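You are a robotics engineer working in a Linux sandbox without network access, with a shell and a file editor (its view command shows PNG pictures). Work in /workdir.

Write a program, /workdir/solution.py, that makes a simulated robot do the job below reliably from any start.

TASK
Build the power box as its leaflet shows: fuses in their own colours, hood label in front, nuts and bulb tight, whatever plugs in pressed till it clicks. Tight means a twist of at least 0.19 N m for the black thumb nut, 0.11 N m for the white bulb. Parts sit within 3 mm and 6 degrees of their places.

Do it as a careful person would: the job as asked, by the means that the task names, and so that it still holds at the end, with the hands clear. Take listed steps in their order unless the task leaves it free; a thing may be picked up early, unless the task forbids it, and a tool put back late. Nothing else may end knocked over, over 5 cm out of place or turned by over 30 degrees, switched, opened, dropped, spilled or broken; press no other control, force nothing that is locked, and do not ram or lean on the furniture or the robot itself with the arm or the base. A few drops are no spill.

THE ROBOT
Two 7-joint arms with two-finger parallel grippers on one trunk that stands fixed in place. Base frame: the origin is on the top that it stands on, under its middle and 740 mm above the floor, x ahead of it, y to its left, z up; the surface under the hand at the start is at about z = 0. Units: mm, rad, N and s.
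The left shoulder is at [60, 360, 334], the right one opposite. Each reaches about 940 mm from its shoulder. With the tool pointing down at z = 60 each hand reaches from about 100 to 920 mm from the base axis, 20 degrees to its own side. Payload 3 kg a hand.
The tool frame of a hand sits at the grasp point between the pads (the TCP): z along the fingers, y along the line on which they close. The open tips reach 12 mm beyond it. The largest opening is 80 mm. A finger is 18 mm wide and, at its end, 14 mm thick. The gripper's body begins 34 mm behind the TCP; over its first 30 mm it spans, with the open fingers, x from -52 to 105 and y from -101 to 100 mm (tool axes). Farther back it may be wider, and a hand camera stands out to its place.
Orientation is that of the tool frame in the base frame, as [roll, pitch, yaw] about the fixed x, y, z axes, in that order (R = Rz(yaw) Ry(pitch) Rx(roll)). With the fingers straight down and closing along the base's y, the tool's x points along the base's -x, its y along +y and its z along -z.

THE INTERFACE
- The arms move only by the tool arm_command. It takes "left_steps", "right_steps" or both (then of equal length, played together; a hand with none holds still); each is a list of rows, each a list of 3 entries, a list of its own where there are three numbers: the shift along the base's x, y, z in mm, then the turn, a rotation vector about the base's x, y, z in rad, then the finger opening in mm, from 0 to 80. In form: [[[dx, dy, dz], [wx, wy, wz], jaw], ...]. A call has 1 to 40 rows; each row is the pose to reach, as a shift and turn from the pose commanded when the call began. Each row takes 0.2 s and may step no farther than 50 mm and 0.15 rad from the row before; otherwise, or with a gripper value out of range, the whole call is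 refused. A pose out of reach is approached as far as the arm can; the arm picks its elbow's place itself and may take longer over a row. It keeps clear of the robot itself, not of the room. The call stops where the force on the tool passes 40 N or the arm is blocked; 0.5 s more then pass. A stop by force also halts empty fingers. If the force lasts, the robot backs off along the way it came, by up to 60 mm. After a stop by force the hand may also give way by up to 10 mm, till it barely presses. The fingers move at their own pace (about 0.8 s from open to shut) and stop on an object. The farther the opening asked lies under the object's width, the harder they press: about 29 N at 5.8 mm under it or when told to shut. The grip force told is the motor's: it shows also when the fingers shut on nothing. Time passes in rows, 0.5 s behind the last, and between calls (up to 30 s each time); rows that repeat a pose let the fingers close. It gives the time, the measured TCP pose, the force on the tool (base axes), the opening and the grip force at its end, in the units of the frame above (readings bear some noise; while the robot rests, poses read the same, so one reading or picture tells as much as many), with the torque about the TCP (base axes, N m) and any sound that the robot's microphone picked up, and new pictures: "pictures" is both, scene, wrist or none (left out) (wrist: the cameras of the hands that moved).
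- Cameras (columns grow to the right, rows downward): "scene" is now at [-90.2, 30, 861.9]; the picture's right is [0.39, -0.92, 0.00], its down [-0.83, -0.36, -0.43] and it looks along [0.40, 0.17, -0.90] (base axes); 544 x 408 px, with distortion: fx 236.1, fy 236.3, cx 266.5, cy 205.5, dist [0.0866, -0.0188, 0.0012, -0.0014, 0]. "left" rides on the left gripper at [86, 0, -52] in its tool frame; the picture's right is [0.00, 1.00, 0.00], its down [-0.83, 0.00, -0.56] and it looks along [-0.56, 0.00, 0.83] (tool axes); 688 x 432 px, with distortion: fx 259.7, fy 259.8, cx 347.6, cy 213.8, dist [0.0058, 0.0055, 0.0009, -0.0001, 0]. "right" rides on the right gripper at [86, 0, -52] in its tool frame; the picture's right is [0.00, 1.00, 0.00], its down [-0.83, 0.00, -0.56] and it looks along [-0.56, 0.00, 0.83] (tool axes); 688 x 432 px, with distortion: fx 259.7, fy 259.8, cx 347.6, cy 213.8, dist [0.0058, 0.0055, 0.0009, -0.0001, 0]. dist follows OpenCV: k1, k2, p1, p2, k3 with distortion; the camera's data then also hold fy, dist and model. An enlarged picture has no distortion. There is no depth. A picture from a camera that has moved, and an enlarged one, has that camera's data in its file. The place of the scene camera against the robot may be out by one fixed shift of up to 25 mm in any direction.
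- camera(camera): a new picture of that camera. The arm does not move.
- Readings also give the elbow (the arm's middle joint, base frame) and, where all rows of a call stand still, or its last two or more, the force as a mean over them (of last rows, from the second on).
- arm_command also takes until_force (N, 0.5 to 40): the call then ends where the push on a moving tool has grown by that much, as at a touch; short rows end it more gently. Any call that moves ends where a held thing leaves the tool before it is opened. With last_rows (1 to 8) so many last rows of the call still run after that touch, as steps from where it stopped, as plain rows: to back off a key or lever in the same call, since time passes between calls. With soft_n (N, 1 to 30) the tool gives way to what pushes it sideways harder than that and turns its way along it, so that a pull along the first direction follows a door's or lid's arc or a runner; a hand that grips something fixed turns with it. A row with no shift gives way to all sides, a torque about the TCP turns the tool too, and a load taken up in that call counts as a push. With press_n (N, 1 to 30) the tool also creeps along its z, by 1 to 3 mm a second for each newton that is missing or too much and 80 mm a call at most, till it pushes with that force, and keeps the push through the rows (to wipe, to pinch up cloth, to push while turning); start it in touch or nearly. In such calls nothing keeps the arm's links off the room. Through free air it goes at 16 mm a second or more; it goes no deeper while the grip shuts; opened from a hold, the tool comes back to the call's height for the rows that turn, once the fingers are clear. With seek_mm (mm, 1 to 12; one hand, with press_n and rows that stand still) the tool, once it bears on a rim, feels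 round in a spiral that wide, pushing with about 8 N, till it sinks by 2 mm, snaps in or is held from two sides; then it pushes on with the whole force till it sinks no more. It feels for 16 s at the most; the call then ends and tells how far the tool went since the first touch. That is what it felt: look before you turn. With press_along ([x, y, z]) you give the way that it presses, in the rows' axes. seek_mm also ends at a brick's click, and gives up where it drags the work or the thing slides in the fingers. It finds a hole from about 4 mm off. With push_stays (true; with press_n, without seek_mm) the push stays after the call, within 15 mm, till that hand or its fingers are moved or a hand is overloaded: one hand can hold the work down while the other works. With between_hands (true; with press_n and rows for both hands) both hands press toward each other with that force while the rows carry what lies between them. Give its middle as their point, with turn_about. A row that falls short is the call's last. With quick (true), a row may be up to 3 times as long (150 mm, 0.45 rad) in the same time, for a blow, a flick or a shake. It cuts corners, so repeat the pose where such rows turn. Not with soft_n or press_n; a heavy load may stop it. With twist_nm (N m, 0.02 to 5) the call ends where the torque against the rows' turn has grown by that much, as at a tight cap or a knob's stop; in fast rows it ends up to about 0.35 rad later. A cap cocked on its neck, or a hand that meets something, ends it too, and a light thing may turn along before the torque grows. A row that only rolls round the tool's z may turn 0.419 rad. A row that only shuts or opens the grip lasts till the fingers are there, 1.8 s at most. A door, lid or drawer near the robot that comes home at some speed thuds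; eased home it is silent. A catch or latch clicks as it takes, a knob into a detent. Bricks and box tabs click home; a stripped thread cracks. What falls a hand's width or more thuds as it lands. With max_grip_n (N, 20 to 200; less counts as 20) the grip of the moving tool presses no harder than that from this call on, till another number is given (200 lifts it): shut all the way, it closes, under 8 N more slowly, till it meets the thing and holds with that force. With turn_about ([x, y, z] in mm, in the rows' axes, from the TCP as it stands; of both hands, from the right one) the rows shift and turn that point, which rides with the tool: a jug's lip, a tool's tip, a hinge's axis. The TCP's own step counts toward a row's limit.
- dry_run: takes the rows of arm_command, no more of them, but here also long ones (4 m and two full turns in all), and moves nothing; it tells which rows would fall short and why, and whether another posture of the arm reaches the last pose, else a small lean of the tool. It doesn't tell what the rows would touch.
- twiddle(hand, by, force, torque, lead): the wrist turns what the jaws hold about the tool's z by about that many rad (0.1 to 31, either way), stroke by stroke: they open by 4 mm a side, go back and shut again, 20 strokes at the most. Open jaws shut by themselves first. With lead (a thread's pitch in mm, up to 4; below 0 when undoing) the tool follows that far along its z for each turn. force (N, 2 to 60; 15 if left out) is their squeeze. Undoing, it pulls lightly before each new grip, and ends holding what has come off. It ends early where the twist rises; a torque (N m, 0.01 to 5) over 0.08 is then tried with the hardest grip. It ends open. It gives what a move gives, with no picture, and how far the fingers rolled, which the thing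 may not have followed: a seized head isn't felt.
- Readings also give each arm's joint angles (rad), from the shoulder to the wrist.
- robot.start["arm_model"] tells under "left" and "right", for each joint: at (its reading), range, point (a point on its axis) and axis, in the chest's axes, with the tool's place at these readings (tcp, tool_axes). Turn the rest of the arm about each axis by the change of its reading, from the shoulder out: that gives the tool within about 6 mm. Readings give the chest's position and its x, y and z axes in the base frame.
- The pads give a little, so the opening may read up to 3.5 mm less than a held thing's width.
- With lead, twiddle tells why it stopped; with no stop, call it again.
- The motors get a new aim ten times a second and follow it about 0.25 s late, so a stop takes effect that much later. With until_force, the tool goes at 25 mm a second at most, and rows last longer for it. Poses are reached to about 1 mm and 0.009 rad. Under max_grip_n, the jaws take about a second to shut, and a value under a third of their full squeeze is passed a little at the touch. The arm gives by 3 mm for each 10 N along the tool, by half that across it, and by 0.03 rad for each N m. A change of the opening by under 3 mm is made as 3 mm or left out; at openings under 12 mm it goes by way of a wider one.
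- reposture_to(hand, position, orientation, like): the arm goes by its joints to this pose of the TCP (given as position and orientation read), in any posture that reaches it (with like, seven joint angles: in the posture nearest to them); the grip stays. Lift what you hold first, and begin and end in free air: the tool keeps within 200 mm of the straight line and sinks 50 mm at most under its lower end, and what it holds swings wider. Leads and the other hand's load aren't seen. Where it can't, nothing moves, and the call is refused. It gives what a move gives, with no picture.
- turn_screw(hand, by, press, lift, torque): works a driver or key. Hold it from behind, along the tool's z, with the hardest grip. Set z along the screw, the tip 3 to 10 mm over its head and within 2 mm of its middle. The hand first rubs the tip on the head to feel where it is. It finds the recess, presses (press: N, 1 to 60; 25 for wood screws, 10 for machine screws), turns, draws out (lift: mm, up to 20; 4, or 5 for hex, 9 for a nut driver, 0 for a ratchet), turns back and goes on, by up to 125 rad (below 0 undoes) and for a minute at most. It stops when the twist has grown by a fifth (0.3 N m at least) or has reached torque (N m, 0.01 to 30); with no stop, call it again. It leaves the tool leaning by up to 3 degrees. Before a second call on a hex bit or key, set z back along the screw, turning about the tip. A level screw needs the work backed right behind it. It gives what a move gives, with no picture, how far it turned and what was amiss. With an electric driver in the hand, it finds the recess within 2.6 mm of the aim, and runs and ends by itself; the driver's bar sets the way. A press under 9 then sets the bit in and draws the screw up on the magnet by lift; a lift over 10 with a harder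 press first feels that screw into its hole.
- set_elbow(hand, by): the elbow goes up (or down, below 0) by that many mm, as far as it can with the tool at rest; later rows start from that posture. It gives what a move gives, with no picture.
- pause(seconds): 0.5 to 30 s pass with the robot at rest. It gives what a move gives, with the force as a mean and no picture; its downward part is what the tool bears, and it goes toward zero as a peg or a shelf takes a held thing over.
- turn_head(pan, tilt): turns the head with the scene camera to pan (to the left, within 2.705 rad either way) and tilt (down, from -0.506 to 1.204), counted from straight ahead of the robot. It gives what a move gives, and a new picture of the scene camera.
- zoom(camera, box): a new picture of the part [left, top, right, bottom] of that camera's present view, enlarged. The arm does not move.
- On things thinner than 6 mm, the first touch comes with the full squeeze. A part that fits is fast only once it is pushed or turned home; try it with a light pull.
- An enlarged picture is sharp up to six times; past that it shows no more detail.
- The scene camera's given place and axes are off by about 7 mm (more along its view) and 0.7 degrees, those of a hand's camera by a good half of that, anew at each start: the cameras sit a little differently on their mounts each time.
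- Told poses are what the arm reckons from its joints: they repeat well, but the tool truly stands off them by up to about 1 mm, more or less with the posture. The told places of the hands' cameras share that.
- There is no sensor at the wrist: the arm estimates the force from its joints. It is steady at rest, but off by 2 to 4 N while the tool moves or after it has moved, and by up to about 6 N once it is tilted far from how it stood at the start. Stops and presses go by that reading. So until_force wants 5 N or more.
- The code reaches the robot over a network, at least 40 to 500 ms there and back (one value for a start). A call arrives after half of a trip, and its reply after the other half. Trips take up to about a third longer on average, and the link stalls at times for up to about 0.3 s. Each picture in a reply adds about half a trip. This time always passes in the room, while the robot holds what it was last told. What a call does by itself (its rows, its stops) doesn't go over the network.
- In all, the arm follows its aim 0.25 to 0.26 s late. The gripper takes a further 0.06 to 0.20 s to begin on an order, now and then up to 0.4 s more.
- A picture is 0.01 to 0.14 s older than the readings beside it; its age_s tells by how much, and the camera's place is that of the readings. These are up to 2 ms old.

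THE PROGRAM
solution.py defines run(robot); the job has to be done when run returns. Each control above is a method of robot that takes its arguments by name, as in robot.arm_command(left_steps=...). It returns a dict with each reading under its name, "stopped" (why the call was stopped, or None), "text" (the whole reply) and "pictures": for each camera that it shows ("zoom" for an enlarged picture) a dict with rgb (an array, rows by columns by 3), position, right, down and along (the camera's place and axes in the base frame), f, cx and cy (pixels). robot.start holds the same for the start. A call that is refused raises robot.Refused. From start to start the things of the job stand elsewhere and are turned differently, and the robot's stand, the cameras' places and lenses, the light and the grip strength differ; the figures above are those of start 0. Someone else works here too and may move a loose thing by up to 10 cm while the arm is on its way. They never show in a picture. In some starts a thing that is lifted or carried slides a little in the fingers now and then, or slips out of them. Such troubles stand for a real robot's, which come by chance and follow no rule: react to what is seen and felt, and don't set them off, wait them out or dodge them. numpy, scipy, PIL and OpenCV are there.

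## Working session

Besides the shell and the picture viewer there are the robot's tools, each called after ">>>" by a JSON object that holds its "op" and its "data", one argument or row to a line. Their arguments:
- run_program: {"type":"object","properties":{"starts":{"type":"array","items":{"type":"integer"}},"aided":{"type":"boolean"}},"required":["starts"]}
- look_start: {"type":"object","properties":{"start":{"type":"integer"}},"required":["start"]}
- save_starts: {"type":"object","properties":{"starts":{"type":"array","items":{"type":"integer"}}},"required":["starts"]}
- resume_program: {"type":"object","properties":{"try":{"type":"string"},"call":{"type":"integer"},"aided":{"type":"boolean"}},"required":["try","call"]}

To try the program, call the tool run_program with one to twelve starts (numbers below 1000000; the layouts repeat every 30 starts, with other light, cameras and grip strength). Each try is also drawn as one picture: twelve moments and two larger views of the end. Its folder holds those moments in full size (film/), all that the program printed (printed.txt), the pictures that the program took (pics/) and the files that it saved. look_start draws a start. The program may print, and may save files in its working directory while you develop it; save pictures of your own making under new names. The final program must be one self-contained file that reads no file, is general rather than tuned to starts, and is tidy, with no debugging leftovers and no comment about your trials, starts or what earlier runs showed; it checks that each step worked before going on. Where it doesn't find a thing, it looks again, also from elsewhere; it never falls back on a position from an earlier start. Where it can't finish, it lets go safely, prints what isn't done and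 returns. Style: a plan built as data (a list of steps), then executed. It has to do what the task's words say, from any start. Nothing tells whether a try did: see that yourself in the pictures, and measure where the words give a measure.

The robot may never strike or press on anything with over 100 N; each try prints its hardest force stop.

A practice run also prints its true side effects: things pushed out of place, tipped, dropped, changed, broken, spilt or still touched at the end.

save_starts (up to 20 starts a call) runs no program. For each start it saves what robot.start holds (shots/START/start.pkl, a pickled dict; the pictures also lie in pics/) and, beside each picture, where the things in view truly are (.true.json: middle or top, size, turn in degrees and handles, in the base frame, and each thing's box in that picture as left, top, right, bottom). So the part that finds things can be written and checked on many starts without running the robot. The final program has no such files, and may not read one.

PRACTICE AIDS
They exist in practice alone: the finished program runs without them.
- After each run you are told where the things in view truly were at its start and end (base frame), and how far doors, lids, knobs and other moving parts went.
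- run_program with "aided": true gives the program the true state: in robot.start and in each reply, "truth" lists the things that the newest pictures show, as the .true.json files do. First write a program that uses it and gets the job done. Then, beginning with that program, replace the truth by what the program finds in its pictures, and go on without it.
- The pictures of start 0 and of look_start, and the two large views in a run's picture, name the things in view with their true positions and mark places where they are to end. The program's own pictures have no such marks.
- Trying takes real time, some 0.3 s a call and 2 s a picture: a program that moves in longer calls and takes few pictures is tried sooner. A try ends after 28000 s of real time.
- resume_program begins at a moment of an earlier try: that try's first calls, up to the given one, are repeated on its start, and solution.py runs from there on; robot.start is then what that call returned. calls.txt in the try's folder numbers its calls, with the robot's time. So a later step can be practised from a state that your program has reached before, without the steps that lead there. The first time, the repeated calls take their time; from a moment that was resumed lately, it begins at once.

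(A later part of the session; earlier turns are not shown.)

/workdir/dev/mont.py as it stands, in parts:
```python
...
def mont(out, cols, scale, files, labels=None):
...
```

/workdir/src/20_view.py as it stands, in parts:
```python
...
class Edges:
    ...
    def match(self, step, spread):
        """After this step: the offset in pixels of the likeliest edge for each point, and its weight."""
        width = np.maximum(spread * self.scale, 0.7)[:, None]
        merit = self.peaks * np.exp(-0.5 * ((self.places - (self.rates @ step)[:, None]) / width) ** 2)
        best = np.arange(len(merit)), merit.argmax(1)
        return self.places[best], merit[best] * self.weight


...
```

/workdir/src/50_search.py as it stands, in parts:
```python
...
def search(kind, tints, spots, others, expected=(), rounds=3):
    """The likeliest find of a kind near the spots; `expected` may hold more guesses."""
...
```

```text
DROP 2361 hood on, label in front
hood on, label in front: the hood slipped out of the fingers
hood on, label in front: the arm didn't get where it was sent
hood on, label in front: the chassis isn't where it was
hood on, label in front: the chassis is nowhere to be seen
hood on, label in front: the chassis is nowhere to be seen
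hood on, label in front: the chassis isn't where it was
hood on, label in front: the hood doesn't sit as it should
DROP 2710 plug into MAIN
plug into MAIN: the plug slipped out of the fingers
plug into MAIN: the plug lies otherwise than was thought
plug into MAIN: the plug isn't where it was
DROP 2835 bulb into LAMP
bulb into LAMP: the bulb slipped out of the fingers
bulb into LAMP: the bulb is out of reach
bulb into LAMP: the bulb is out of reach
bulb into LAMP: the bulb is out of reach
bulb into LAMP: the bulb is out of reach
bulb into LAMP: the bulb is out of reach
bulb into LAMP: the bulb is out of reach
bulb into LAMP: the bulb is out of reach
bulb into LAMP: the bulb is out of reach
bulb into LAMP: the bulb is out of reach
bulb into LAMP: the bulb is out of reach
bulb into LAMP: the bulb is out of reach
bulb into LAMP: the bulb is out of reach
bulb into LAMP: the bulb is out of reach
bulb into LAMP: the bulb is out of reach
FAILED 2943 bulb into LAMP
built 16 calls 2945

start 12: the program ran to its end; ended at 3470 s after 2394 calls; force stops 9, the hardest at 44 N; side effects: none; picture: runs/052_start12/film.png
truly, at the start (base frame, mm): power box chassis middle [257.0, 200.0, 51.0], turned -90.0 degrees; large blue cell middle [240.0, -101.0, 34.0], turned 134.0 degrees; large blue cell middle [130.0, -218.0, 34.0], turned 90.0 degrees; large blue cell middle [477.0, -83.0, 34.0], turned 138.0 degrees; large blue cell middle [307.0, 6.0, 34.0], turned -96.0 degrees; large blue cell middle [371.0, -275.0, 34.0], turned 38.0 degrees; large blue cell middle [122.0, 176.0, 34.0], turned 101.0 degrees; contact plate middle [418.0, 289.0, 9.0], turned -97.0 degrees; red fuse middle [394.0, 30.0, 25.0], turned -92.0 degrees; blue fuse middle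 [392.0, -30.0, 25.0], turned -92.0 degrees; yellow relay middle [213.0, -14.0, 20.0], turned 120.0 degrees; charger board middle [388.0, -139.0, 34.0], turned -92.0 degrees; black thumb nut middle [439.0, 161.0, 8.0], turned -96.0 degrees; black thumb nut middle [383.0, 149.0, 8.0], turned 153.0 degrees; orange hood middle [260.0, 591.0, 68.0], turned 78.0 degrees; red isolator plug middle [386.0, -190.0, 27.0], turned -92.0 degrees
truly, at the end (base frame, mm): 
 should
DROP 1069 charger board into its slot
charger board into its slot: the charger board slipped out of the fingers
charger board into its slot: the charger board is out of reach
charger board into its slot: the charger board is out of reach
charger board into its slot: the charger board isn't where it was
charger board into its slot: the charger board isn't where it was
charger board into its slot: the charger board is out of reach
charger board into its slot: the charger board is out of reach
charger board into its slot: the charger board is nowhere to be seen
charger board into its slot: there is no clear way
charger board into its slot: the charger board isn't where it was
charger board into its slot: the robot finds no way there
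charger board into its slot: the charger board is nowhere to be seen
charger board into its slot: the charger board is out of reach
charger board into its slot: the charger board is nowhere to be seen
charger board into its slot: the charger board is nowhere to be seen
FAILED 1556 charger board into its slot
DROP 1600 thumb nut 1 onto its stud
thumb nut 1 onto its stud: the thumb nut slipped out of the fingers
thumb nut 1 onto its stud: the thumb nut lies otherwise than was thought
thumb nut 1 onto its stud: the thumb nut is out of reach
thumb nut 1 onto its stud: the thumb nut isn't where it was
thumb nut 2 onto its stud: the thumb nut isn't where it was
DROP 1869 thumb nut 2 onto its stud
thumb nut 2 onto its stud: the thumb nut slipped out of the fingers
thumb nut 2 onto its stud: the thumb nut is out of reach
DROP 2028 hood on, label in front
hood on, label in front: the hood slipped out of the fingers
hood on, label in front: the arm didn't get where it was sent
hood on, label in front: the arm didn't get where it was sent
hood on, label in front: the arm didn't get where it was sent
hood on, label in front: the chassis isn't where it was
hood on, label in front: there is no clear way
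hood on, label in front: there is no clear way
hood on, label in front: there is no clear way
hood on, label in front: the chassis isn't where it was
hood on, label in front: the chassis is nowhere to be seen
hood on, label in front: the robot finds no way there
hood on, label in front: there is no clear way
hood on, label in front: the chassis is nowhere to be seen
hood on, label in front: the chassis is nowhere to be seen
hood on, label in front: the chassis is nowhere to be seen
FAILED 2372 hood on, label in front
built 14 calls 2374

start 17: the program ran to its end; ended at 2893 s after 1569 calls; force stops 1, the hardest at 40 N; side effects: bb cell on the floor; picture: runs/052_start17/film.png
truly, at the start (base frame, mm): power box chassis middle [314.0, 205.0, 51.0], turned -89.0 degrees; large blue cell middle [214.0, -291.0, 34.0], turned -147.0 degrees; large blue cell middle [176.0, 163.0, 34.0], turned 23.0 degrees; large blue cell middle [551.0, -249.0, 34.0], turned -163.0 degrees; large blue cell middle [99.0, 46.0, 34.0], turned -46.0 degrees; large blue cell middle [245.0, -1.0, 34.0], turned 6.0 degrees; large blue cell middle [277.0, -104.0, 34.0], turned -130.0 degrees; contact plate middle [471.0, 319.0, 9.0], turned -85.0 degrees; red fuse middle [445.0, 30.0, 25.0], turned -90.0 degrees; blue fuse middle [445.0, -30.0, 25.0], turned -90.0 degrees; yellow relay middle [512.0, 19.0, 20.0], turned -111.0 degrees; charger board middle [445.0, -139.0, 34.0], turned -90.0 degrees; black thumb nut middle [436.0, 189.0, 8.0], turned 137.0 degrees; black thumb nut middle [317.0, 2.0, 8.0], turned -80.0 degrees; orange hood middle [342.0, 568.0, 68.0], turned -142.0 degrees; red isolator plug middle [445.0, -190.0, 27.0], turned -90.0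 degrees
truly, at the end (base frame, mm): power box chassis middle [313.0, 205.0, 51.0], turned -90.0 degrees; large blue cell middle [338.0, 246.0, 48.0], turned -146.0 degrees; large blue cell middle [-361.0, 261.0, -724.0], turned 105.0 degrees; contact plate middle [313.0, 246.0, 91.0], turned -89.0 degrees; red fuse middle [272.0, 127.0, 35.0], turned -90.0 degrees; blue fuse middle [356.0, 127.0, 35.0], turned 90.0 degrees; yellow relay middle [534.0, 330.0, 20.0], turned -94.0 degrees; charger board middle [314.0, 86.0, 43.0], turned -89.0 degrees; black thumb nut middle [333.0, 277.0, 96.0], turned -77.0 degrees; orange hood middle [313.0, 205.0, 82.0], turned -90.0 degrees; red isolator plug middle [314.0, 113.0, 142.0], turned -82.0 degrees; white bulb middle [290.0, 313.0, 152.0], turned -64.0 degrees
reach
blue fuse into the blue holder: the blue fuse lies otherwise than was thought
blue fuse into the blue holder: the blue fuse doesn't show as it should
blue fuse into the blue holder: the blue fuse lies otherwise than was thought
blue fuse into the blue holder: the blue fuse doesn't show as it should
blue fuse into the blue holder: the blue fuse lies otherwise than was thought
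blue fuse into the blue holder: the blue fuse doesn't show as it should
DROP 801 relay into its socket
relay into its socket: the relay slipped out of the fingers
relay into its socket: the relay doesn't sit as it should
relay into its socket: the relay isn't where it was
relay into its socket: the relay doesn't sit as it should
relay into its socket: the relay isn't where it was
relay into its socket: the relay doesn't sit as it should
relay into its socket: the relay is stuck in the leaflet
FAILED 916 relay into its socket
DROP 943 charger board into its slot
charger board into its slot: the charger board slipped out of the fingers
DROP 1066 contact plate over the studs
contact plate over the studs: the contact plate slipped out of the fingers
contact plate over the studs: the fingers met something
DROP 1132 thumb nut 1 onto its stud
thumb nut 1 onto its stud: the thumb nut slipped out of the fingers
thumb nut 2 onto its stud: the thumb nut isn't where it was
thumb nut 2 onto its stud: the thumb nut is out of reach
thumb nut 2 onto its stud: the thumb nut is out of reach
thumb nut 2 onto its stud: the thumb nut is nowhere to be seen
thumb nut 2 onto its stud: the thumb nut is out of reach
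thumb nut 2 onto its stud: the thumb nut is out of reach
thumb nut 2 onto its stud: the thumb nut isn't where it was
thumb nut 2 onto its stud: the thumb nut is out of reach
thumb nut 2 onto its stud: the thumb nut is out of reach
thumb nut 2 onto its stud: there is no clear way
thumb nut 2 onto its stud: there is no clear way
thumb nut 2 onto its stud: there is no clear way
thumb nut 2 onto its stud: there is no clear way
thumb nut 2 onto its stud: there is no clear way
thumb nut 2 onto its stud: there is no clear way
thumb nut 2 onto its stud: there is no clear way
FAILED 1407 thumb nut 2 onto its stud
DROP 1462 plug into MAIN
plug into MAIN: the plug slipped out of the fingers
plug into MAIN: the plug is out of reach
bulb into LAMP: the bulb is stuck in the bulb stand
DROP 1555 bulb into LAMP
bulb into LAMP: the bulb slipped out of the fingers
FAILED 1557 bulb into LAMP
built 16 calls 1559

start 22: the program ran to its end; ended at 3050 s after 2018 calls; force stops 2, the hardest at 40 N; side effects: none; picture: runs/052_start22/film.png
truly, at the start (base frame, mm): power box chassis middle [261.0, 180.0, 51.0], turned -100.0 degrees; large blue cell middle [622.0, -210.0, 34.0], turned -10.0 degrees; large blue cell middle [173.0, -104.0, 34.0], turned -24.0 degrees; large blue cell middle [179.0, -44.0, 34.0], turned 152.0 degrees; large blue cell middle [266.0, -86.0, 34.0], turned -30.0 degrees; large blue cell middle [327.0, -18.0, 34.0], turned 168.0 degrees; large blue cell middle [358.0, -127.0, 34.0], turned -146.0 degrees; contact plate middle [442.0, 233.0, 9.0], turned -113.0 degrees; red fuse middle [445.0, -70.0, 25.0], turned -90.0 degrees; blue fuse middle [445.0, -130.0, 25.0], turned -90.0 degrees; yellow relay middle [268.0, -228.0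, 20.0], turned 75.0 degrees; charger board middle [445.0, -239.0, 34.0], turned -90.0 degrees; black thumb nut middle [410.0, 95.0, 8.0], turned 173.0 degrees; black thumb nut middle [495.0, 68.0, 8.0], turned -56.0 degrees; orange hood middle [286.0, 520.0, 68.0], turned 137.0 degrees; red isolator plug middle [553.0, -227.0, 21.0], turned -172.0 degrees
truly, at the end (base frame, mm): power box chassis middle [260.0, 180.0, 51.0], turned -100.0 degrees; large blue cell middle [242.0, 223.0, 48.0], turned 16.0 degrees; large blue cell middle [460.0, 430.0, 16.0], turned -63.0 degrees; large blue cell middle [248.0, 263.0, 48.0], turned 148.0 degrees; large blue cell middle [235.0, 184.0, 48.0], turned -34.0 degrees; contact plate middle [267.0, 219.0, 91.0], turned -99.0 degrees; red fuse middle [206.0, 110.0, 35.0], turned -100.0 degrees; blue fuse middle [289.0, 96.0, 35.0], turned 80.0 degrees; yellow relay middle [247.0, 103.0, 38.0], turned -100.0 degrees; charger board middle [241.0, 63.0, 43.0], turned -100.0 degrees; black thumb nut middle [310.0, 363.0, 8.0], turned -154.0 degrees; black thumb nut middle [279.0, 290.0, 95.0], turned -42.0 degrees; orange hood middle [486.0, 174.0, 64.0], turned -90.0 degrees; red isolator plug middle [553.0, -227.0, 21.0], turned -172.0 degrees; white bulb middle [206.0, -383.0, 33.0], turned -152.0 degrees; wooden fuse holder middle [445.0, -180.0, 10.0], turned -90.0 degrees
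was thought
blue fuse into the blue holder: the blue fuse doesn't show as it should
blue fuse into the blue holder: the blue fuse lies otherwise than was thought
blue fuse into the blue holder: the blue fuse lies otherwise than was thought
blue fuse into the blue holder: the fingers didn't get hold of the blue fuse
DROP 853 relay into its socket
relay into its socket: the relay slipped out of the fingers
DROP 919 charger board into its slot
charger board into its slot: the charger board slipped out of the fingers
charger board into its slot: there is too little room at the charger board
DROP 1053 thumb nut 1 onto its stud
thumb nut 1 onto its stud: the thumb nut slipped out of the fingers
thumb nut 2 onto its stud: the thumb nut is out of reach
thumb nut 2 onto its stud: the thumb nut is out of reach
thumb nut 2 onto its stud: the thumb nut is out of reach
thumb nut 2 onto its stud: the thumb nut is out of reach
thumb nut 2 onto its stud: the thumb nut is out of reach
thumb nut 2 onto its stud: the thumb nut is out of reach
thumb nut 2 onto its stud: the thumb nut is out of reach
thumb nut 2 onto its stud: the thumb nut is out of reach
thumb nut 2 onto its stud: the thumb nut is out of reach
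thumb nut 2 onto its stud: the thumb nut is out of reach
thumb nut 2 onto its stud: the thumb nut is out of reach
thumb nut 2 onto its stud: the thumb nut is out of reach
thumb nut 2 onto its stud: the thumb nut is out of reach
thumb nut 2 onto its stud: the thumb nut is out of reach
thumb nut 2 onto its stud: the thumb nut is out of reach
thumb nut 2 onto its stud: the thumb nut is out of reach
FAILED 1236 thumb nut 2 onto its stud
DROP 1296 hood on, label in front
hood on, label in front: the hood slipped out of the fingers
hood on, label in front: the hood is nowhere to be seen
hood on, label in front: the hood isn't where it was
hood on, label in front: the hood isn't where it was
hood on, label in front: the hood is nowhere to be seen
hood on, label in front: the hood isn't where it was
hood on, label in front: the hood isn't where it was
hood on, label in front: the hood is nowhere to be seen
hood on, label in front: the hood isn't where it was
hood on, label in front: the hood isn't where it was
hood on, label in front: the hood isn't where it was
hood on, label in front: the hood is nowhere to be seen
hood on, label in front: the hood isn't where it was
hood on, label in front: the hood isn't where it was
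FAILED 2014 hood on, label in front
built 14 calls 2016

start 25: the program ran to its end; ended at 3044 s after 2198 calls; force stops 0; side effects: bb card on the floor; picture: runs/052_start25/film.png
truly, at the start (base frame, mm): power box chassis middle [298.0, -39.0, 51.0], turned -90.0 degrees; large blue cell middle [176.0, 35.0, 34.0], turned -36.0 degrees; large blue cell middle [664.0, -313.0, 34.0], turned 177.0 degrees; large blue cell middle [411.0, -583.0, 34.0], turned 106.0 degrees; large blue cell middle [320.0, -595.0, 34.0], turned 109.0 degrees; large blue cell middle [317.0, -346.0, 34.0], turned -111.0 degrees; large blue cell middle [232.0, -566.0, 34.0], turned 77.0 degrees; contact plate middle [441.0, 51.0, 9.0], turned -84.0 degrees; red fuse middle [462.0, -205.0, 25.0], turned -90.0 degrees; blue fuse middle [462.0, -265.0, 25.0], turned -90.0 degrees; yellow relay middle [579.0, -473.0, 20.0], turned 87.0 degrees; charger board middle [461.0, -374.0, 34.0], turned -90.0 degrees; black thumb nut middle [464.0, -73.0, 8.0], turned -117.0 degrees; black thumb nut middle [411.0, -99.0, 8.0], turned 34.0 degrees; orange hood middle [345.0, 331.0, 68.0], turned -96.0 degrees; red isolator plug middle [461.0, -425.0, 27.0], turned -90.0 degrees
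truly, at the end (base frame, mm): power box chassis middle [298.0, -39.0, 51.0], turned -90.0 degrees; large blue cell middle [272.0, 41.0, 48.0], turned -52.0 degrees; large blue cell middle [324.0, 41.0, 48.0], turned -176.0 degrees; large blue cell middle [324.0, 1.0, 48.0], turned -96.0 degrees; large blue cell middle [272.0, 0.0, 48.0], turned -54.0 degrees; large blue cell middle [519.0, 88.0, 16.0], turned -6.0 degrees; large blue cell middle [273.0, -39.0, 48.0], turned -136.0 degrees; contact plate middle [414.0, 32.0, 9.0], turned -90.0 degrees; red fuse middle [445.0, -136.0, 5.0], turned -150.0 degrees; blue fuse middle [340.0, -117.0, 35.0], turned -90.0 degrees; yellow relay middle [298.0, -117.0, 38.0], turned -90.0 degrees; charger board middle [-236.0, -111.0, -735.0], turned -14.0 degrees; black thumb nut middle [508.0, -594.0, 8.0], turned 87.0 degrees; black thumb nut middle [298.0, 73.0, 95.0], turned 72.0 degrees; orange hood middle [148.0, -53.0, 70.0], turned -94.0 degrees; red isolator plug middle [460.0, -420.0, 27.0], turned -91.0 degrees
nto its slot: the charger board is out of reach
charger board into its slot: the arm didn't get where it was sent
charger board into its slot: the arm didn't get where it was sent
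charger board into its slot: the charger board isn't where it was
charger board into its slot: the robot finds no way there
charger board into its slot: the charger board is out of reach
charger board into its slot: the charger board isn't where it was
charger board into its slot: the charger board is out of reach
charger board into its slot: the charger board isn't where it was
FAILED 1272 charger board into its slot
DROP 1295 contact plate over the studs
contact plate over the studs: the contact plate slipped out of the fingers
contact plate over the studs: the cell isn't where it was
contact plate over the studs: the fingers met something
contact plate over the studs: the fingers met something
contact plate over the studs: there is too little room at the contact plate
FAILED 1475 contact plate over the studs
DROP 1586 thumb nut 2 onto its stud
thumb nut 2 onto its stud: the thumb nut slipped out of the fingers
thumb nut 2 onto its stud: the thumb nut lies otherwise than was thought
thumb nut 2 onto its stud: the thumb nut had shifted in the fingers
thumb nut 2 onto its stud: the thumb nut had shifted in the fingers
thumb nut 2 onto its stud: there is no place to put the thumb nut down
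FAILED 1771 thumb nut 2 onto its stud
letting go: there is no place to put the thumb nut down
letting go: there is no place to put the thumb nut down
letting go: there is no place to put the thumb nut down
hood on, label in front: the fingers met something
hood on, label in front: the fingers met something
hood on, label in front: the fingers met something
hood on, label in front: the fingers met something
DROP 1851 hood on, label in front
hood on, label in front: the hood slipped out of the fingers
hood on, label in front: the hood isn't where it was
hood on, label in front: the thumb nut slipped out of the fingers
hood on, label in front: the hood isn't where it was
hood on, label in front: the hood is nowhere to be seen
hood on, label in front: the hood isn't where it was
hood on, label in front: the hood isn't where it was
hood on, label in front: the hood is nowhere to be seen
hood on, label in front: the hood isn't where it was
hood on, label in front: the hood isn't where it was
hood on, label in front: the hood is nowhere to be seen
FAILED 2166 hood on, label in front
built 14 calls 2168

start 26: the program ran to its end; ended at 3880 s after 2332 calls; force stops 1, the hardest at 40 N; side effects: none; picture: runs/052_start26/film.png
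truly, at the start (base frame, mm): power box chassis middle [227.0, 138.0, 51.0], turned 62.0 degrees; large blue cell middle [187.0, -141.0, 34.0], turned 83.0 degrees; large blue cell middle [330.0, -382.0, 34.0], turned -120.0 degrees; large blue cell middle [198.0, -216.0, 34.0], turned -146.0 degrees; large blue cell middle [610.0, -100.0, 34.0], turned 54.0 degrees; large blue cell middle [238.0, -83.0, 34.0], turned -82.0 degrees; large blue cell middle [258.0, -344.0, 34.0], turned -72.0 degrees; contact plate middle [467.0, 381.0, 9.0], turned 71.0 degrees; red fuse middle [454.0, -21.0, 25.0], turned -90.0 degrees; blue fuse middle [454.0, -81.0, 25.0], turned -90.0 degrees; yellow relay middle [407.0, 209.0, 20.0], turned 37.0 degrees; charger board middle [454.0, -190.0, 34.0], turned -90.0 degrees; black thumb nut middle [456.0, 147.0, 8.0], turned 85.0 degrees; black thumb nut middle [393.0, 111.0, 8.0], turned -71.0 degrees; orange hood middle [277.0, 479.0, 68.0], turned -80.0 degrees; red isolator plug middle [531.0, -312.0, 21.0], turned 138.0 degrees
truly, at the end (base frame, mm): power box chassis middle [227.0, 138.0, 51.0], turned 62.0 degrees; large blue cell middle [184.0, 114.0, 48.0], turned 118.0 degrees; contact plate middle [208.0, 102.0, 92.0], turned 62.0 degrees; red fuse middle [284.0, 152.0, 19.0], turned -33.0 degrees; blue fuse middle [118.0, 277.0, 5.0], turned 117.0 degrees; charger board middle [410.0, 1.0, 16.0], turned 179.0 degrees; black thumb nut middle [174.0, 39.0, 96.0], turned 75.0 degrees; orange hood middle [229.0, 131.0, 90.0], turned 67.0 degrees; red isolator plug middle [531.0, -312.0, 21.0], turned 138.0 degrees; white bulb middle [313.0, -212.0, 33.0], turned -143.0 degrees
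r board into its slot: the charger board slipped out of the fingers
charger board into its slot: the charger board isn't where it was
charger board into its slot: the charger board isn't where it was
charger board into its slot: the charger board is nowhere to be seen
charger board into its slot: the charger board isn't where it was
charger board into its slot: the charger board lies otherwise than was thought
charger board into its slot: the charger board isn't where it was
charger board into its slot: the charger board is nowhere to be seen
charger board into its slot: the charger board lies otherwise than was thought
charger board into its slot: the charger board lies otherwise than was thought
charger board into its slot: the charger board isn't where it was
FAILED 1389 charger board into its slot
DROP 1409 contact plate over the studs
contact plate over the studs: the contact plate slipped out of the fingers
thumb nut 1 onto its stud: the thumb nut lies otherwise than was thought
DROP 1478 thumb nut 1 onto its stud
thumb nut 1 onto its stud: the thumb nut slipped out of the fingers
DROP 1646 thumb nut 2 onto its stud
thumb nut 2 onto its stud: the thumb nut slipped out of the fingers
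thumb nut 2 onto its stud: the thumb nut is out of reach
thumb nut 2 onto its stud: the thumb nut is out of reach
thumb nut 2 onto its stud: the thumb nut isn't where it was
thumb nut 2 onto its stud: the thumb nut isn't where it was
thumb nut 2 onto its stud: the thumb nut lies otherwise than was thought
thumb nut 2 onto its stud: the thumb nut isn't where it was
thumb nut 2 onto its stud: the thumb nut is out of reach
thumb nut 2 onto its stud: the thumb nut lies otherwise than was thought
thumb nut 2 onto its stud: the thumb nut isn't where it was
thumb nut 2 onto its stud: the thumb nut lies otherwise than was thought
thumb nut 2 onto its stud: the thumb nut isn't where it was
thumb nut 2 onto its stud: the thumb nut isn't where it was
thumb nut 2 onto its stud: the thumb nut isn't where it was
thumb nut 2 onto its stud: the thumb nut isn't where it was
FAILED 1988 thumb nut 2 onto its stud
DROP 2019 hood on, label in front
hood on, label in front: the hood slipped out of the fingers
hood on, label in front: the arm didn't get where it was sent
hood on, label in front: the chassis isn't where it was
hood on, label in front: the chassis isn't where it was
hood on, label in front: the chassis is nowhere to be seen
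FAILED 2325 hood on, label in front
built 14 calls 2327

start 28: the program ran to its end; ended at 2380 s after 1327 calls; force stops 1, the hardest at 40 N; side effects: none; picture: runs/052_start28/film.png
truly, at the start (base frame, mm): power box chassis middle [214.0, 103.0, 51.0], turned 3.0 degrees; large blue cell middle [245.0, 257.0, 34.0], turned -17.0 degrees; large blue cell middle [375.0, -160.0, 34.0], turned 5.0 degrees; large blue cell middle [347.0, -68.0, 34.0], turned 4.0 degrees; large blue cell middle [128.0, -43.0, 34.0], turned -134.0 degrees; large blue cell middle [223.0, -37.0, 34.0], turned -96.0 degrees; large blue cell middle [178.0, -150.0, 34.0], turned 148.0 degrees; contact plate middle [468.0, 338.0, 9.0], turned -85.0 degrees; red fuse middle [445.0, 80.0, 25.0], turned -90.0 degrees; blue fuse middle [445.0, 20.0, 25.0], turned -90.0 degrees; yellow relay middle [540.0, -125.0, 20.0], turned 75.0 degrees; charger board middle [445.0, -89.0, 34.0], turned -90.0 degrees; black thumb nut middle [336.0, 222.0, 8.0], turned -84.0 degrees; black thumb nut middle [406.0, 197.0, 8.0], turned -115.0 degrees; orange hood middle [256.0, 490.0, 68.0], turned -100.0 degrees; red isolator plug middle [494.0, -201.0, 21.0], turned 116.0 degrees
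truly, at the end (base frame, mm): power box chassis middle [212.0, 103.0, 51.0], turned 3.0 degrees; large blue cell middle [211.0, 129.0, 48.0], turned -54.0 degrees; large blue cell middle [131.0, 125.0, 48.0], turned 14.0 degrees; large blue cell middle [171.0, 127.0, 48.0], turned -125.0 degrees; contact plate middle [172.0, 101.0, 91.0], turned -177.0 degrees; blue fuse middle [289.0, 149.0, 35.0], turned 3.0 degrees; yellow relay middle [290.0, 107.0, 38.0], turned -177.0 degrees; charger board middle [331.0, 109.0, 43.0], turned 3.0 degrees; black thumb nut middle [226.0, 124.0, 96.0], turned -106.0 degrees; black thumb nut middle [101.0, 98.0, 95.0], turned 155.0 degrees; orange hood middle [256.0, 490.0, 68.0], turned -100.0 degrees; red isolator plug middle [494.0, -201.0, 21.0], turned 116.0 degrees; white bulb middle [353.0, -248.0, 33.0], turned -14.0 degrees; wooden fuse holder middle [445.0, -30.0, 10.0], turned -90.0 degrees; wooden bulb holder middle [305.0, -170.0, 11.0], turned -90.0 degrees
ue fuse into the blue holder: the blue fuse lies otherwise than was thought
DROP 764 relay into its socket
relay into its socket: the relay slipped out of the fingers
DROP 847 contact plate over the studs
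contact plate over the studs: the contact plate slipped out of the fingers
DROP 903 thumb nut 1 onto its stud
thumb nut 1 onto its stud: the thumb nut slipped out of the fingers
thumb nut 1 onto its stud: the thumb nut slipped out of the fingers
thumb nut 2 onto its stud: the thumb nut lies otherwise than was thought
thumb nut 2 onto its stud: the thumb nut lies otherwise than was thought
DROP 1065 thumb nut 2 onto its stud
thumb nut 2 onto its stud: the thumb nut slipped out of the fingers
thumb nut 2 onto its stud: the thumb nut is out of reach
thumb nut 2 onto its stud: the thumb nut isn't where it was
thumb nut 2 onto its stud: the thumb nut isn't where it was
thumb nut 2 onto its stud: the thumb nut is nowhere to be seen
thumb nut 2 onto its stud: the arm didn't get where it was sent
thumb nut 2 onto its stud: the thumb nut isn't where it was
thumb nut 2 onto its stud: the arm didn't get where it was sent
thumb nut 2 onto its stud: the arm didn't get where it was sent
thumb nut 2 onto its stud: the arm didn't get where it was sent
thumb nut 2 onto its stud: the arm didn't get where it was sent
thumb nut 2 onto its stud: the arm didn't get where it was sent
thumb nut 2 onto its stud: the arm didn't get where it was sent
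FAILED 1307 thumb nut 2 onto its stud
hood on, label in front: the other arm can't make room
hood on, label in front: the arm didn't get where it was sent
hood on, label in front: the other arm can't make room
hood on, label in front: the arm didn't get where it was sent
hood on, label in front: the arm didn't get where it was sent
hood on, label in front: the arm didn't get where it was sent
hood on, label in front: the arm didn't get where it was sent
hood on, label in front: the other arm can't make room
hood on, label in front: the arm didn't get where it was sent
hood on, label in front: the arm didn't get where it was sent
hood on, label in front: the arm didn't get where it was sent
hood on, label in front: the arm didn't get where it was sent
hood on, label in front: the arm didn't get where it was sent
hood on, label in front: the other arm can't make room
hood on, label in front: the arm didn't get where it was sent
hood on, label in front: the other arm can't make room
FAILED 1324 hood on, label in front
built 14 calls 1326

start 203: the program ran to its end; ended at 2886 s after 1665 calls; force stops 0; side effects: bb cell was dropped, not set down; bb cell was dropped, not set down; bb cell was dropped, not set down; bb cell was dropped, not set down; bb hood was dropped, not set down; picture: runs/052_start203/film.png
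truly, at the start (base frame, mm): power box chassis middle [290.0, 148.0, 51.0], turned -94.0 degrees; large blue cell middle [269.0, -367.0, 34.0], turned 175.0 degrees; large blue cell middle [377.0, -47.0, 34.0], turned -63.0 degrees; large blue cell middle [352.0, -339.0, 34.0], turned -116.0 degrees; large blue cell middle [151.0, -246.0, 34.0], turned 133.0 degrees; large blue cell middle [175.0, -67.0, 34.0], turned 56.0 degrees; large blue cell middle [492.0, -336.0, 34.0], turned 168.0 degrees; contact plate middle [478.0, 266.0, 9.0], turned -97.0 degrees; red fuse middle [447.0, 53.0, 15.0], turned 42.0 degrees; blue fuse middle [460.0, -162.0, 26.0], turned 177.0 degrees; yellow relay middle [156.0, -177.0, 20.0], turned -18.0 degrees; charger board middle [477.0, -199.0, 34.0], turned -93.0 degrees; black thumb nut middle [414.0, 135.0, 8.0], turned -114.0 degrees; black thumb nut middle [412.0, 74.0, 8.0], turned 72.0 degrees; orange hood middle [291.0, 569.0, 68.0], turned -62.0 degrees; red isolator plug middle [475.0, -250.0, 27.0], turned -93.0 degrees
truly, at the end (base frame, mm): power box chassis middle [290.0, 148.0, 51.0], turned -94.0 degrees; large blue cell middle [475.0, 108.0, 16.0], turned -1.0 degrees; large blue cell middle [417.0, 404.0, 16.0], turned -25.0 degrees; contact plate middle [293.0, 188.0, 91.0], turned -94.0 degrees; blue fuse middle [459.0, -162.0, 26.0], turned 176.0 degrees; charger board middle [439.0, -100.0, 17.0], turned -3.0 degrees; black thumb nut middle [500.0, 12.0, 8.0], turned 96.0 degrees; orange hood middle [290.0, 148.0, 82.0], turned -94.0 degrees; red isolator plug middle [284.0, 56.0, 142.0], turned -48.0 degrees; white bulb middle [296.0, 240.0, 155.0], turned 154.0 degrees; power box leaflet middle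 [644.0, 158.0, 133.0], turned -90.0 degrees
ought
cell 6 into its well: the cell isn't where it was
cell 6 into its well: the red fuse isn't where it was
cell 6 into its well: the cell lies otherwise than was thought
blue fuse into the blue holder: the blue fuse is stuck in the rack
blue fuse into the blue holder: the blue fuse is stuck in the rack
FAILED 751 blue fuse into the blue holder
DROP 820 charger board into its slot
charger board into its slot: the charger board slipped out of the fingers
charger board into its slot: the charger board lies otherwise than was thought
charger board into its slot: the way in isn't as planned
charger board into its slot: the charger board lies otherwise than was thought
charger board into its slot: the way in isn't as planned
charger board into its slot: the charger board isn't where it was
charger board into its slot: the charger board isn't where it was
charger board into its slot: the charger board is out of reach
charger board into its slot: the charger board isn't where it was
FAILED 1089 charger board into its slot
DROP 1117 contact plate over the studs
contact plate over the studs: the contact plate slipped out of the fingers
thumb nut 1 onto its stud: the thumb nut isn't where it was
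DROP 1180 thumb nut 1 onto its stud
thumb nut 1 onto its stud: the thumb nut slipped out of the fingers
thumb nut 2 onto its stud: the thumb nut isn't where it was
thumb nut 2 onto its stud: the thumb nut is out of reach
thumb nut 2 onto its stud: the thumb nut is out of reach
thumb nut 2 onto its stud: the thumb nut is out of reach
thumb nut 2 onto its stud: the thumb nut is out of reach
thumb nut 2 onto its stud: the thumb nut is out of reach
thumb nut 2 onto its stud: the thumb nut is out of reach
thumb nut 2 onto its stud: the thumb nut is out of reach
thumb nut 2 onto its stud: the thumb nut is out of reach
thumb nut 2 onto its stud: the thumb nut is out of reach
thumb nut 2 onto its stud: the thumb nut is out of reach
thumb nut 2 onto its stud: the thumb nut is out of reach
thumb nut 2 onto its stud: the thumb nut is out of reach
thumb nut 2 onto its stud: the thumb nut is out of reach
thumb nut 2 onto its stud: the thumb nut is out of reach
thumb nut 2 onto its stud: the thumb nut is out of reach
FAILED 1388 thumb nut 2 onto its stud
DROP 1417 hood on, label in front
hood on, label in front: the hood slipped out of the fingers
DROP 1535 bulb into LAMP
bulb into LAMP: the bulb slipped out of the fingers
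bulb into LAMP: the bulb isn't where it was
built 16 calls 1664
```

```bash
cd /workdir && cat > dev/drops.py <<'E'
import sys,re,glob
for d in sys.argv[1:]:
    n=0; cur=None; out=[]
    for l in open(d+'/log.txt'):
        m=re.match(r'(\d+) ',l)
        if m: n=int(m.group(1))
        if l.startswith('@@ DROP'): cur=n
        if l.startswith('==== '):
            ok=l.startswith('==== done'); name=' '.join(l.split()[2:4]).replace('thumb nut','nut').replace(' into','').replace(' on,','').replace('charger ','').replace('contact ','').replace(' fuse','')
            if cur or not ok: out.append(f"{name}{'' if ok else '!!'}@{cur}+{n-(cur or n)}")
            cur=None
    print(d[5:],'; '.join(out))
E
python dev/drops.py runs/052_*
```

```text
052_start10 cell 1@56+32; cell 2@111+44; cell 3@172+37; cell 4!!@237+158; cell 6@538+61; red@625+39; blue!!@686+164; relay!!@921+184; board!!@1135+564; plate@1734+127; nut@1893+109; nut!!@2022+260; hood@2361+327; plug@2710+100; bulb!!@2835+104
052_start12 cell 1@54+61; cell 2@134+35; cell 3@187+83; cell 4@322+79; cell 5!!@None+0; red!!@601+156; blue@776+77; relay@908+142; board!!@1069+483; nut@1600+190; nut@1869+125; hood!!@2028+340
052_start17 cell 1@52+32; cell 5@201+84; cell 6!!@None+0; red@454+75; blue@555+188; relay!!@801+115; board@943+95; plate@1066+48; nut@1132+97; nut!!@None+0; plug@1462+46; bulb!!@1555+2
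052_start203 cell 1@52+40; cell 2@111+33; cell 3!!@163+43; cell 4!!@227+87; cell 5@331+102; cell 6@520+112; blue!!@None+0; board!!@820+268; plate@1117+36; nut@1180+104; nut!!@None+0; hood@1417+61; bulb@1535+126
052_start22 cell 2@85+42; cell 3@142+37; cell 4@199+112; cell 5@403+28; cell 6!!@None+0; blue@682+153; relay@853+40; board@919+77; nut@1053+91; nut!!@None+0; hood!!@1296+715
052_start25 cell 2@93+42; cell 5@220+51; cell 6!!@None+0; red!!@449+150; blue@628+91; board!!@779+492; plate!!@1295+177; nut!!@1586+184; hood!!@1851+311
052_start26 cell 1@55+38; cell 2@120+37; cell 4@213+87; cell 5@354+82; cell 6!!@530+53; red!!@612+125; blue!!@763+95; relay!!@878+153; board!!@1052+336; plate@1409+46; nut@1478+133; nut!!@1646+341; hood!!@2019+302
052_start28 cell 2@84+38; cell 3@147+76; cell 4@246+53; red!!@416+119; blue@568+179; relay@764+34; plate@847+38; nut@903+116; nut!!@1065+242; hood!!@None+0
052_start8 cell 1@59+54; cell 2@136+36; cell 3@191+40; cell 5@359+72; cell 6@505+78; red@603+113; blue!!@741+123; board!!@939+609; nut@1598+96; nut!!@None+0; hood!!@None+0
052_start9 cell 1@52+42; cell 2@111+58; cell 3@192+89; cell 5@367+112; cell 6@529+39; red@588+73; blue!!@680+131; relay!!@839+235; nut@1148+247; nut!!@1484+600; hood!!@2112+462
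```

```bash
cd /workdir && cat > dev/span.py <<'E'
import sys,re,glob,os
sys.path.insert(0,os.path.dirname(__file__))
d,a,b=sys.argv[1],int(sys.argv[2]),int(sys.argv[3]); pat=sys.argv[4] if len(sys.argv)>4 else r'^(--|!!|@@|====|   search)|FAILED|thud|leant'
d=d if '/' in d else 'runs/'+d
n=0
for l in open(d+'/log.txt'):
    m=re.match(r'(\d+) ',l)
    if m: n=int(m.group(1))
    if a<=n<=b and re.search(pat,l): print(n,re.sub(r' +',' ',re.sub(r'cpu \d+|SETBACK|bonus','',l)).strip()[:int(os.environ.get('W',135))].replace('. ',' ').replace('[ ','['))
E
cat > dev/sn.sh <<'E'
#!/bin/bash
# sn.sh run from to pattern [cols] [scale]: montage of overlays
F=$(ls /workdir/runs/$1/s[0-9]*_*.jpg | awk -F/ -v a=$2 -v b=$3 '{n=substr($NF,2,4)+0; if(n>=a&&n<=b)print}' | grep -E "${4:-.}" | head -${N:-12})
rm -f /workdir/dev/v/a.png; python /workdir/dev/mont.py /workdir/dev/v/a.png ${5:-4} ${6:-0.45} $F
E
chmod +x dev/sn.sh; cat dev/mont.py | head -20; python dev/span.py 052_start10 237 395 | head -40; dev/sn.sh 052_start10 237 395 search
```

```text
#!/usr/bin/env python3
"""mont.py out cols scale files... : montage"""
import sys, cv2, numpy as np, os
def mont(out, cols, scale, files, labels=None):
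    ims=[]
    for i,f in enumerate(files):
        im=cv2.imread(f) if isinstance(f,str) else f.copy()
        if scale!=1: im=cv2.resize(im,None,fx=scale,fy=scale,interpolation=cv2.INTER_CUBIC if scale>1 else cv2.INTER_AREA)
        lab=labels[i] if labels else (os.path.basename(f)[:-4] if isinstance(f,str) else str(i))
        cv2.putText(im,lab,(3,14),0,.45,(0,0,0),3);cv2.putText(im,lab,(3,14),0,.45,(0,255,255),1)
        ims.append(im)
    h=max(i.shape[0] for i in ims);w=max(i.shape[1] for i in ims)
    rows=(len(ims)+cols-1)//cols
    M=np.zeros((rows*h,cols*w,3),np.uint8)
    for k,im in enumerate(ims):
        M[k//cols*h:k//cols*h+im.shape[0],k%cols*w:k%cols*w+im.shape[1]]=im
    cv2.imwrite(out,M)
if __name__=='__main__':
    mont(sys.argv[1],int(sys.argv[2]),float(sys.argv[3]),sys.argv[4:])
237 @@ DROP cell 4 into its well [-17 18 24.]
239 !! the cell slipped out of the fingers
239 -- find_again cell [307 238.2 0.1] [-14.6 0.4 -0 ]
241 search cell 0.59 s0.45 -0.08 [274.6 191.6 78.6] [83.6 1.7 99.7] [-49.4 -28.7 59.7 11.6 98.6 -0.3]
241 -- take cell [274.6 191.6 78.6] [-97.9 6.8 -99.8] right cost 1.2 jaw 38 [333.3 184.6 70 ] [173.3 -77.2 180 ]
252 search cell 0.53 s0.45 -0.06 [281.1 188.1 77.3] [-97.9 6.8 -98.4] [6.5 -3.5 -1.2 -0.2 -1.4 -0.1]
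255 fit reach_for cell 0.25 n709 [0 0 0 0 0 0.] FAILED
255 !! the cell doesn't show as it should
255 -- find_again cell [281.1 188.1 77.3] [-97.9 6.8 -98.4]
259 fit check_neighbours contact plate 0.00 n0 [0 0 0 0 0 0.] FAILED
259 search cell 0.85 s0.69 -0.08 [340.3 177.4 40.5] [84.1 4.9 -76.8] [14.9 -42.3 22.2 -9.6 -76.4 -0.6]
259 -- free cell [340.3 177.4 40.5] [-95.6 -6.3 76.8]
259 -- touch cell [340.3 177.4 40.5] [-95.6 -6.3 76.8]
264 search cell 0.71 s0.63 -0.06 [340.1 178.3 41.7] [-94.3 -6.8 78.3] [-0.2 0.9 1.2 0.1 -1.5 1.3]
270 search cell 0.70 s0.60 -0.08 [343.3 178.5 48.4] [85.1 6 -87.6] [3.1 -0.2 7 -0.8 -9.1 0.6]
270 -- free cell [343.3 178.5 48.4] [-94.9 -6.5 87.6]
270 -- touch cell [343.3 178.5 48.4] [-94.9 -6.5 87.6]
274 search cell 0.84 s0.73 0.020000000000000004 [343.3 177.8 48 ] [-94.8 -6.1 89 ] [0 -0.7 -0.4 -0.1 -1.4 0.3]
282 search cell 0.72 s0.49 0.0 [330.9 157.4 16 ] [-91.3 -0.3 90 ] [-67.6 -20.5 -32.2 -0 -0.5 3.4]
282 !! the cell lies otherwise than was thought
282 -- free cell [330.9 157.4 16 ] [-91.3 -5.7 90 ]
282 -- touch cell [330.9 157.4 16 ] [-91.3 -5.7 90 ]
282 !! the cell is out of reach
282 -- find_again cell [330.9 157.4 16 ] [-91.3 -5.7 90 ]
282 -- relocate cell [330.9 157.4 16 ] [-91.3 -5.7 90 ]
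285 search cell 0.85 s0.72 0.0 [282.3 183.1 16 ] [89 0 90.]
285 -- free cell [282.3 183.1 16 ] [89 0 90.]
285 -- touch cell [282.3 183.1 16 ] [89 0 90.]
285 !! the cell is out of reach
285 -- find_again cell [282.3 183.1 16 ] [89 0 90.]
291 search cell 0.85 s0.70 0.0 [346.7 175.2 16 ] [87 0 -90.] [22.4 -43.1 -2.7 -4.6 -89.8 0.2]
291 -- free cell [346.7 175.2 16 ] [-93 -3.4 90 ]
291 -- touch cell [346.7 175.2 16 ] [-93 -3.4 90 ]
291 !! the cell is out of reach
291 -- find_again cell [346.7 175.2 16 ] [-93 -3.4 90 ]
291 -- relocate cell [346.7 175.2 16 ] [-93 -3.4 90 ]
294 search cell 0.90 s0.83 0.0 [346 180.6 16 ] [-92.5 -0 90 ]
294 -- free cell [346 180.6 16 ] [-92.5 -0 90 ]
294 -- touch cell [346 180.6 16 ] [-92.5 -0 90 ]
294 !! the cell is out of reach
```

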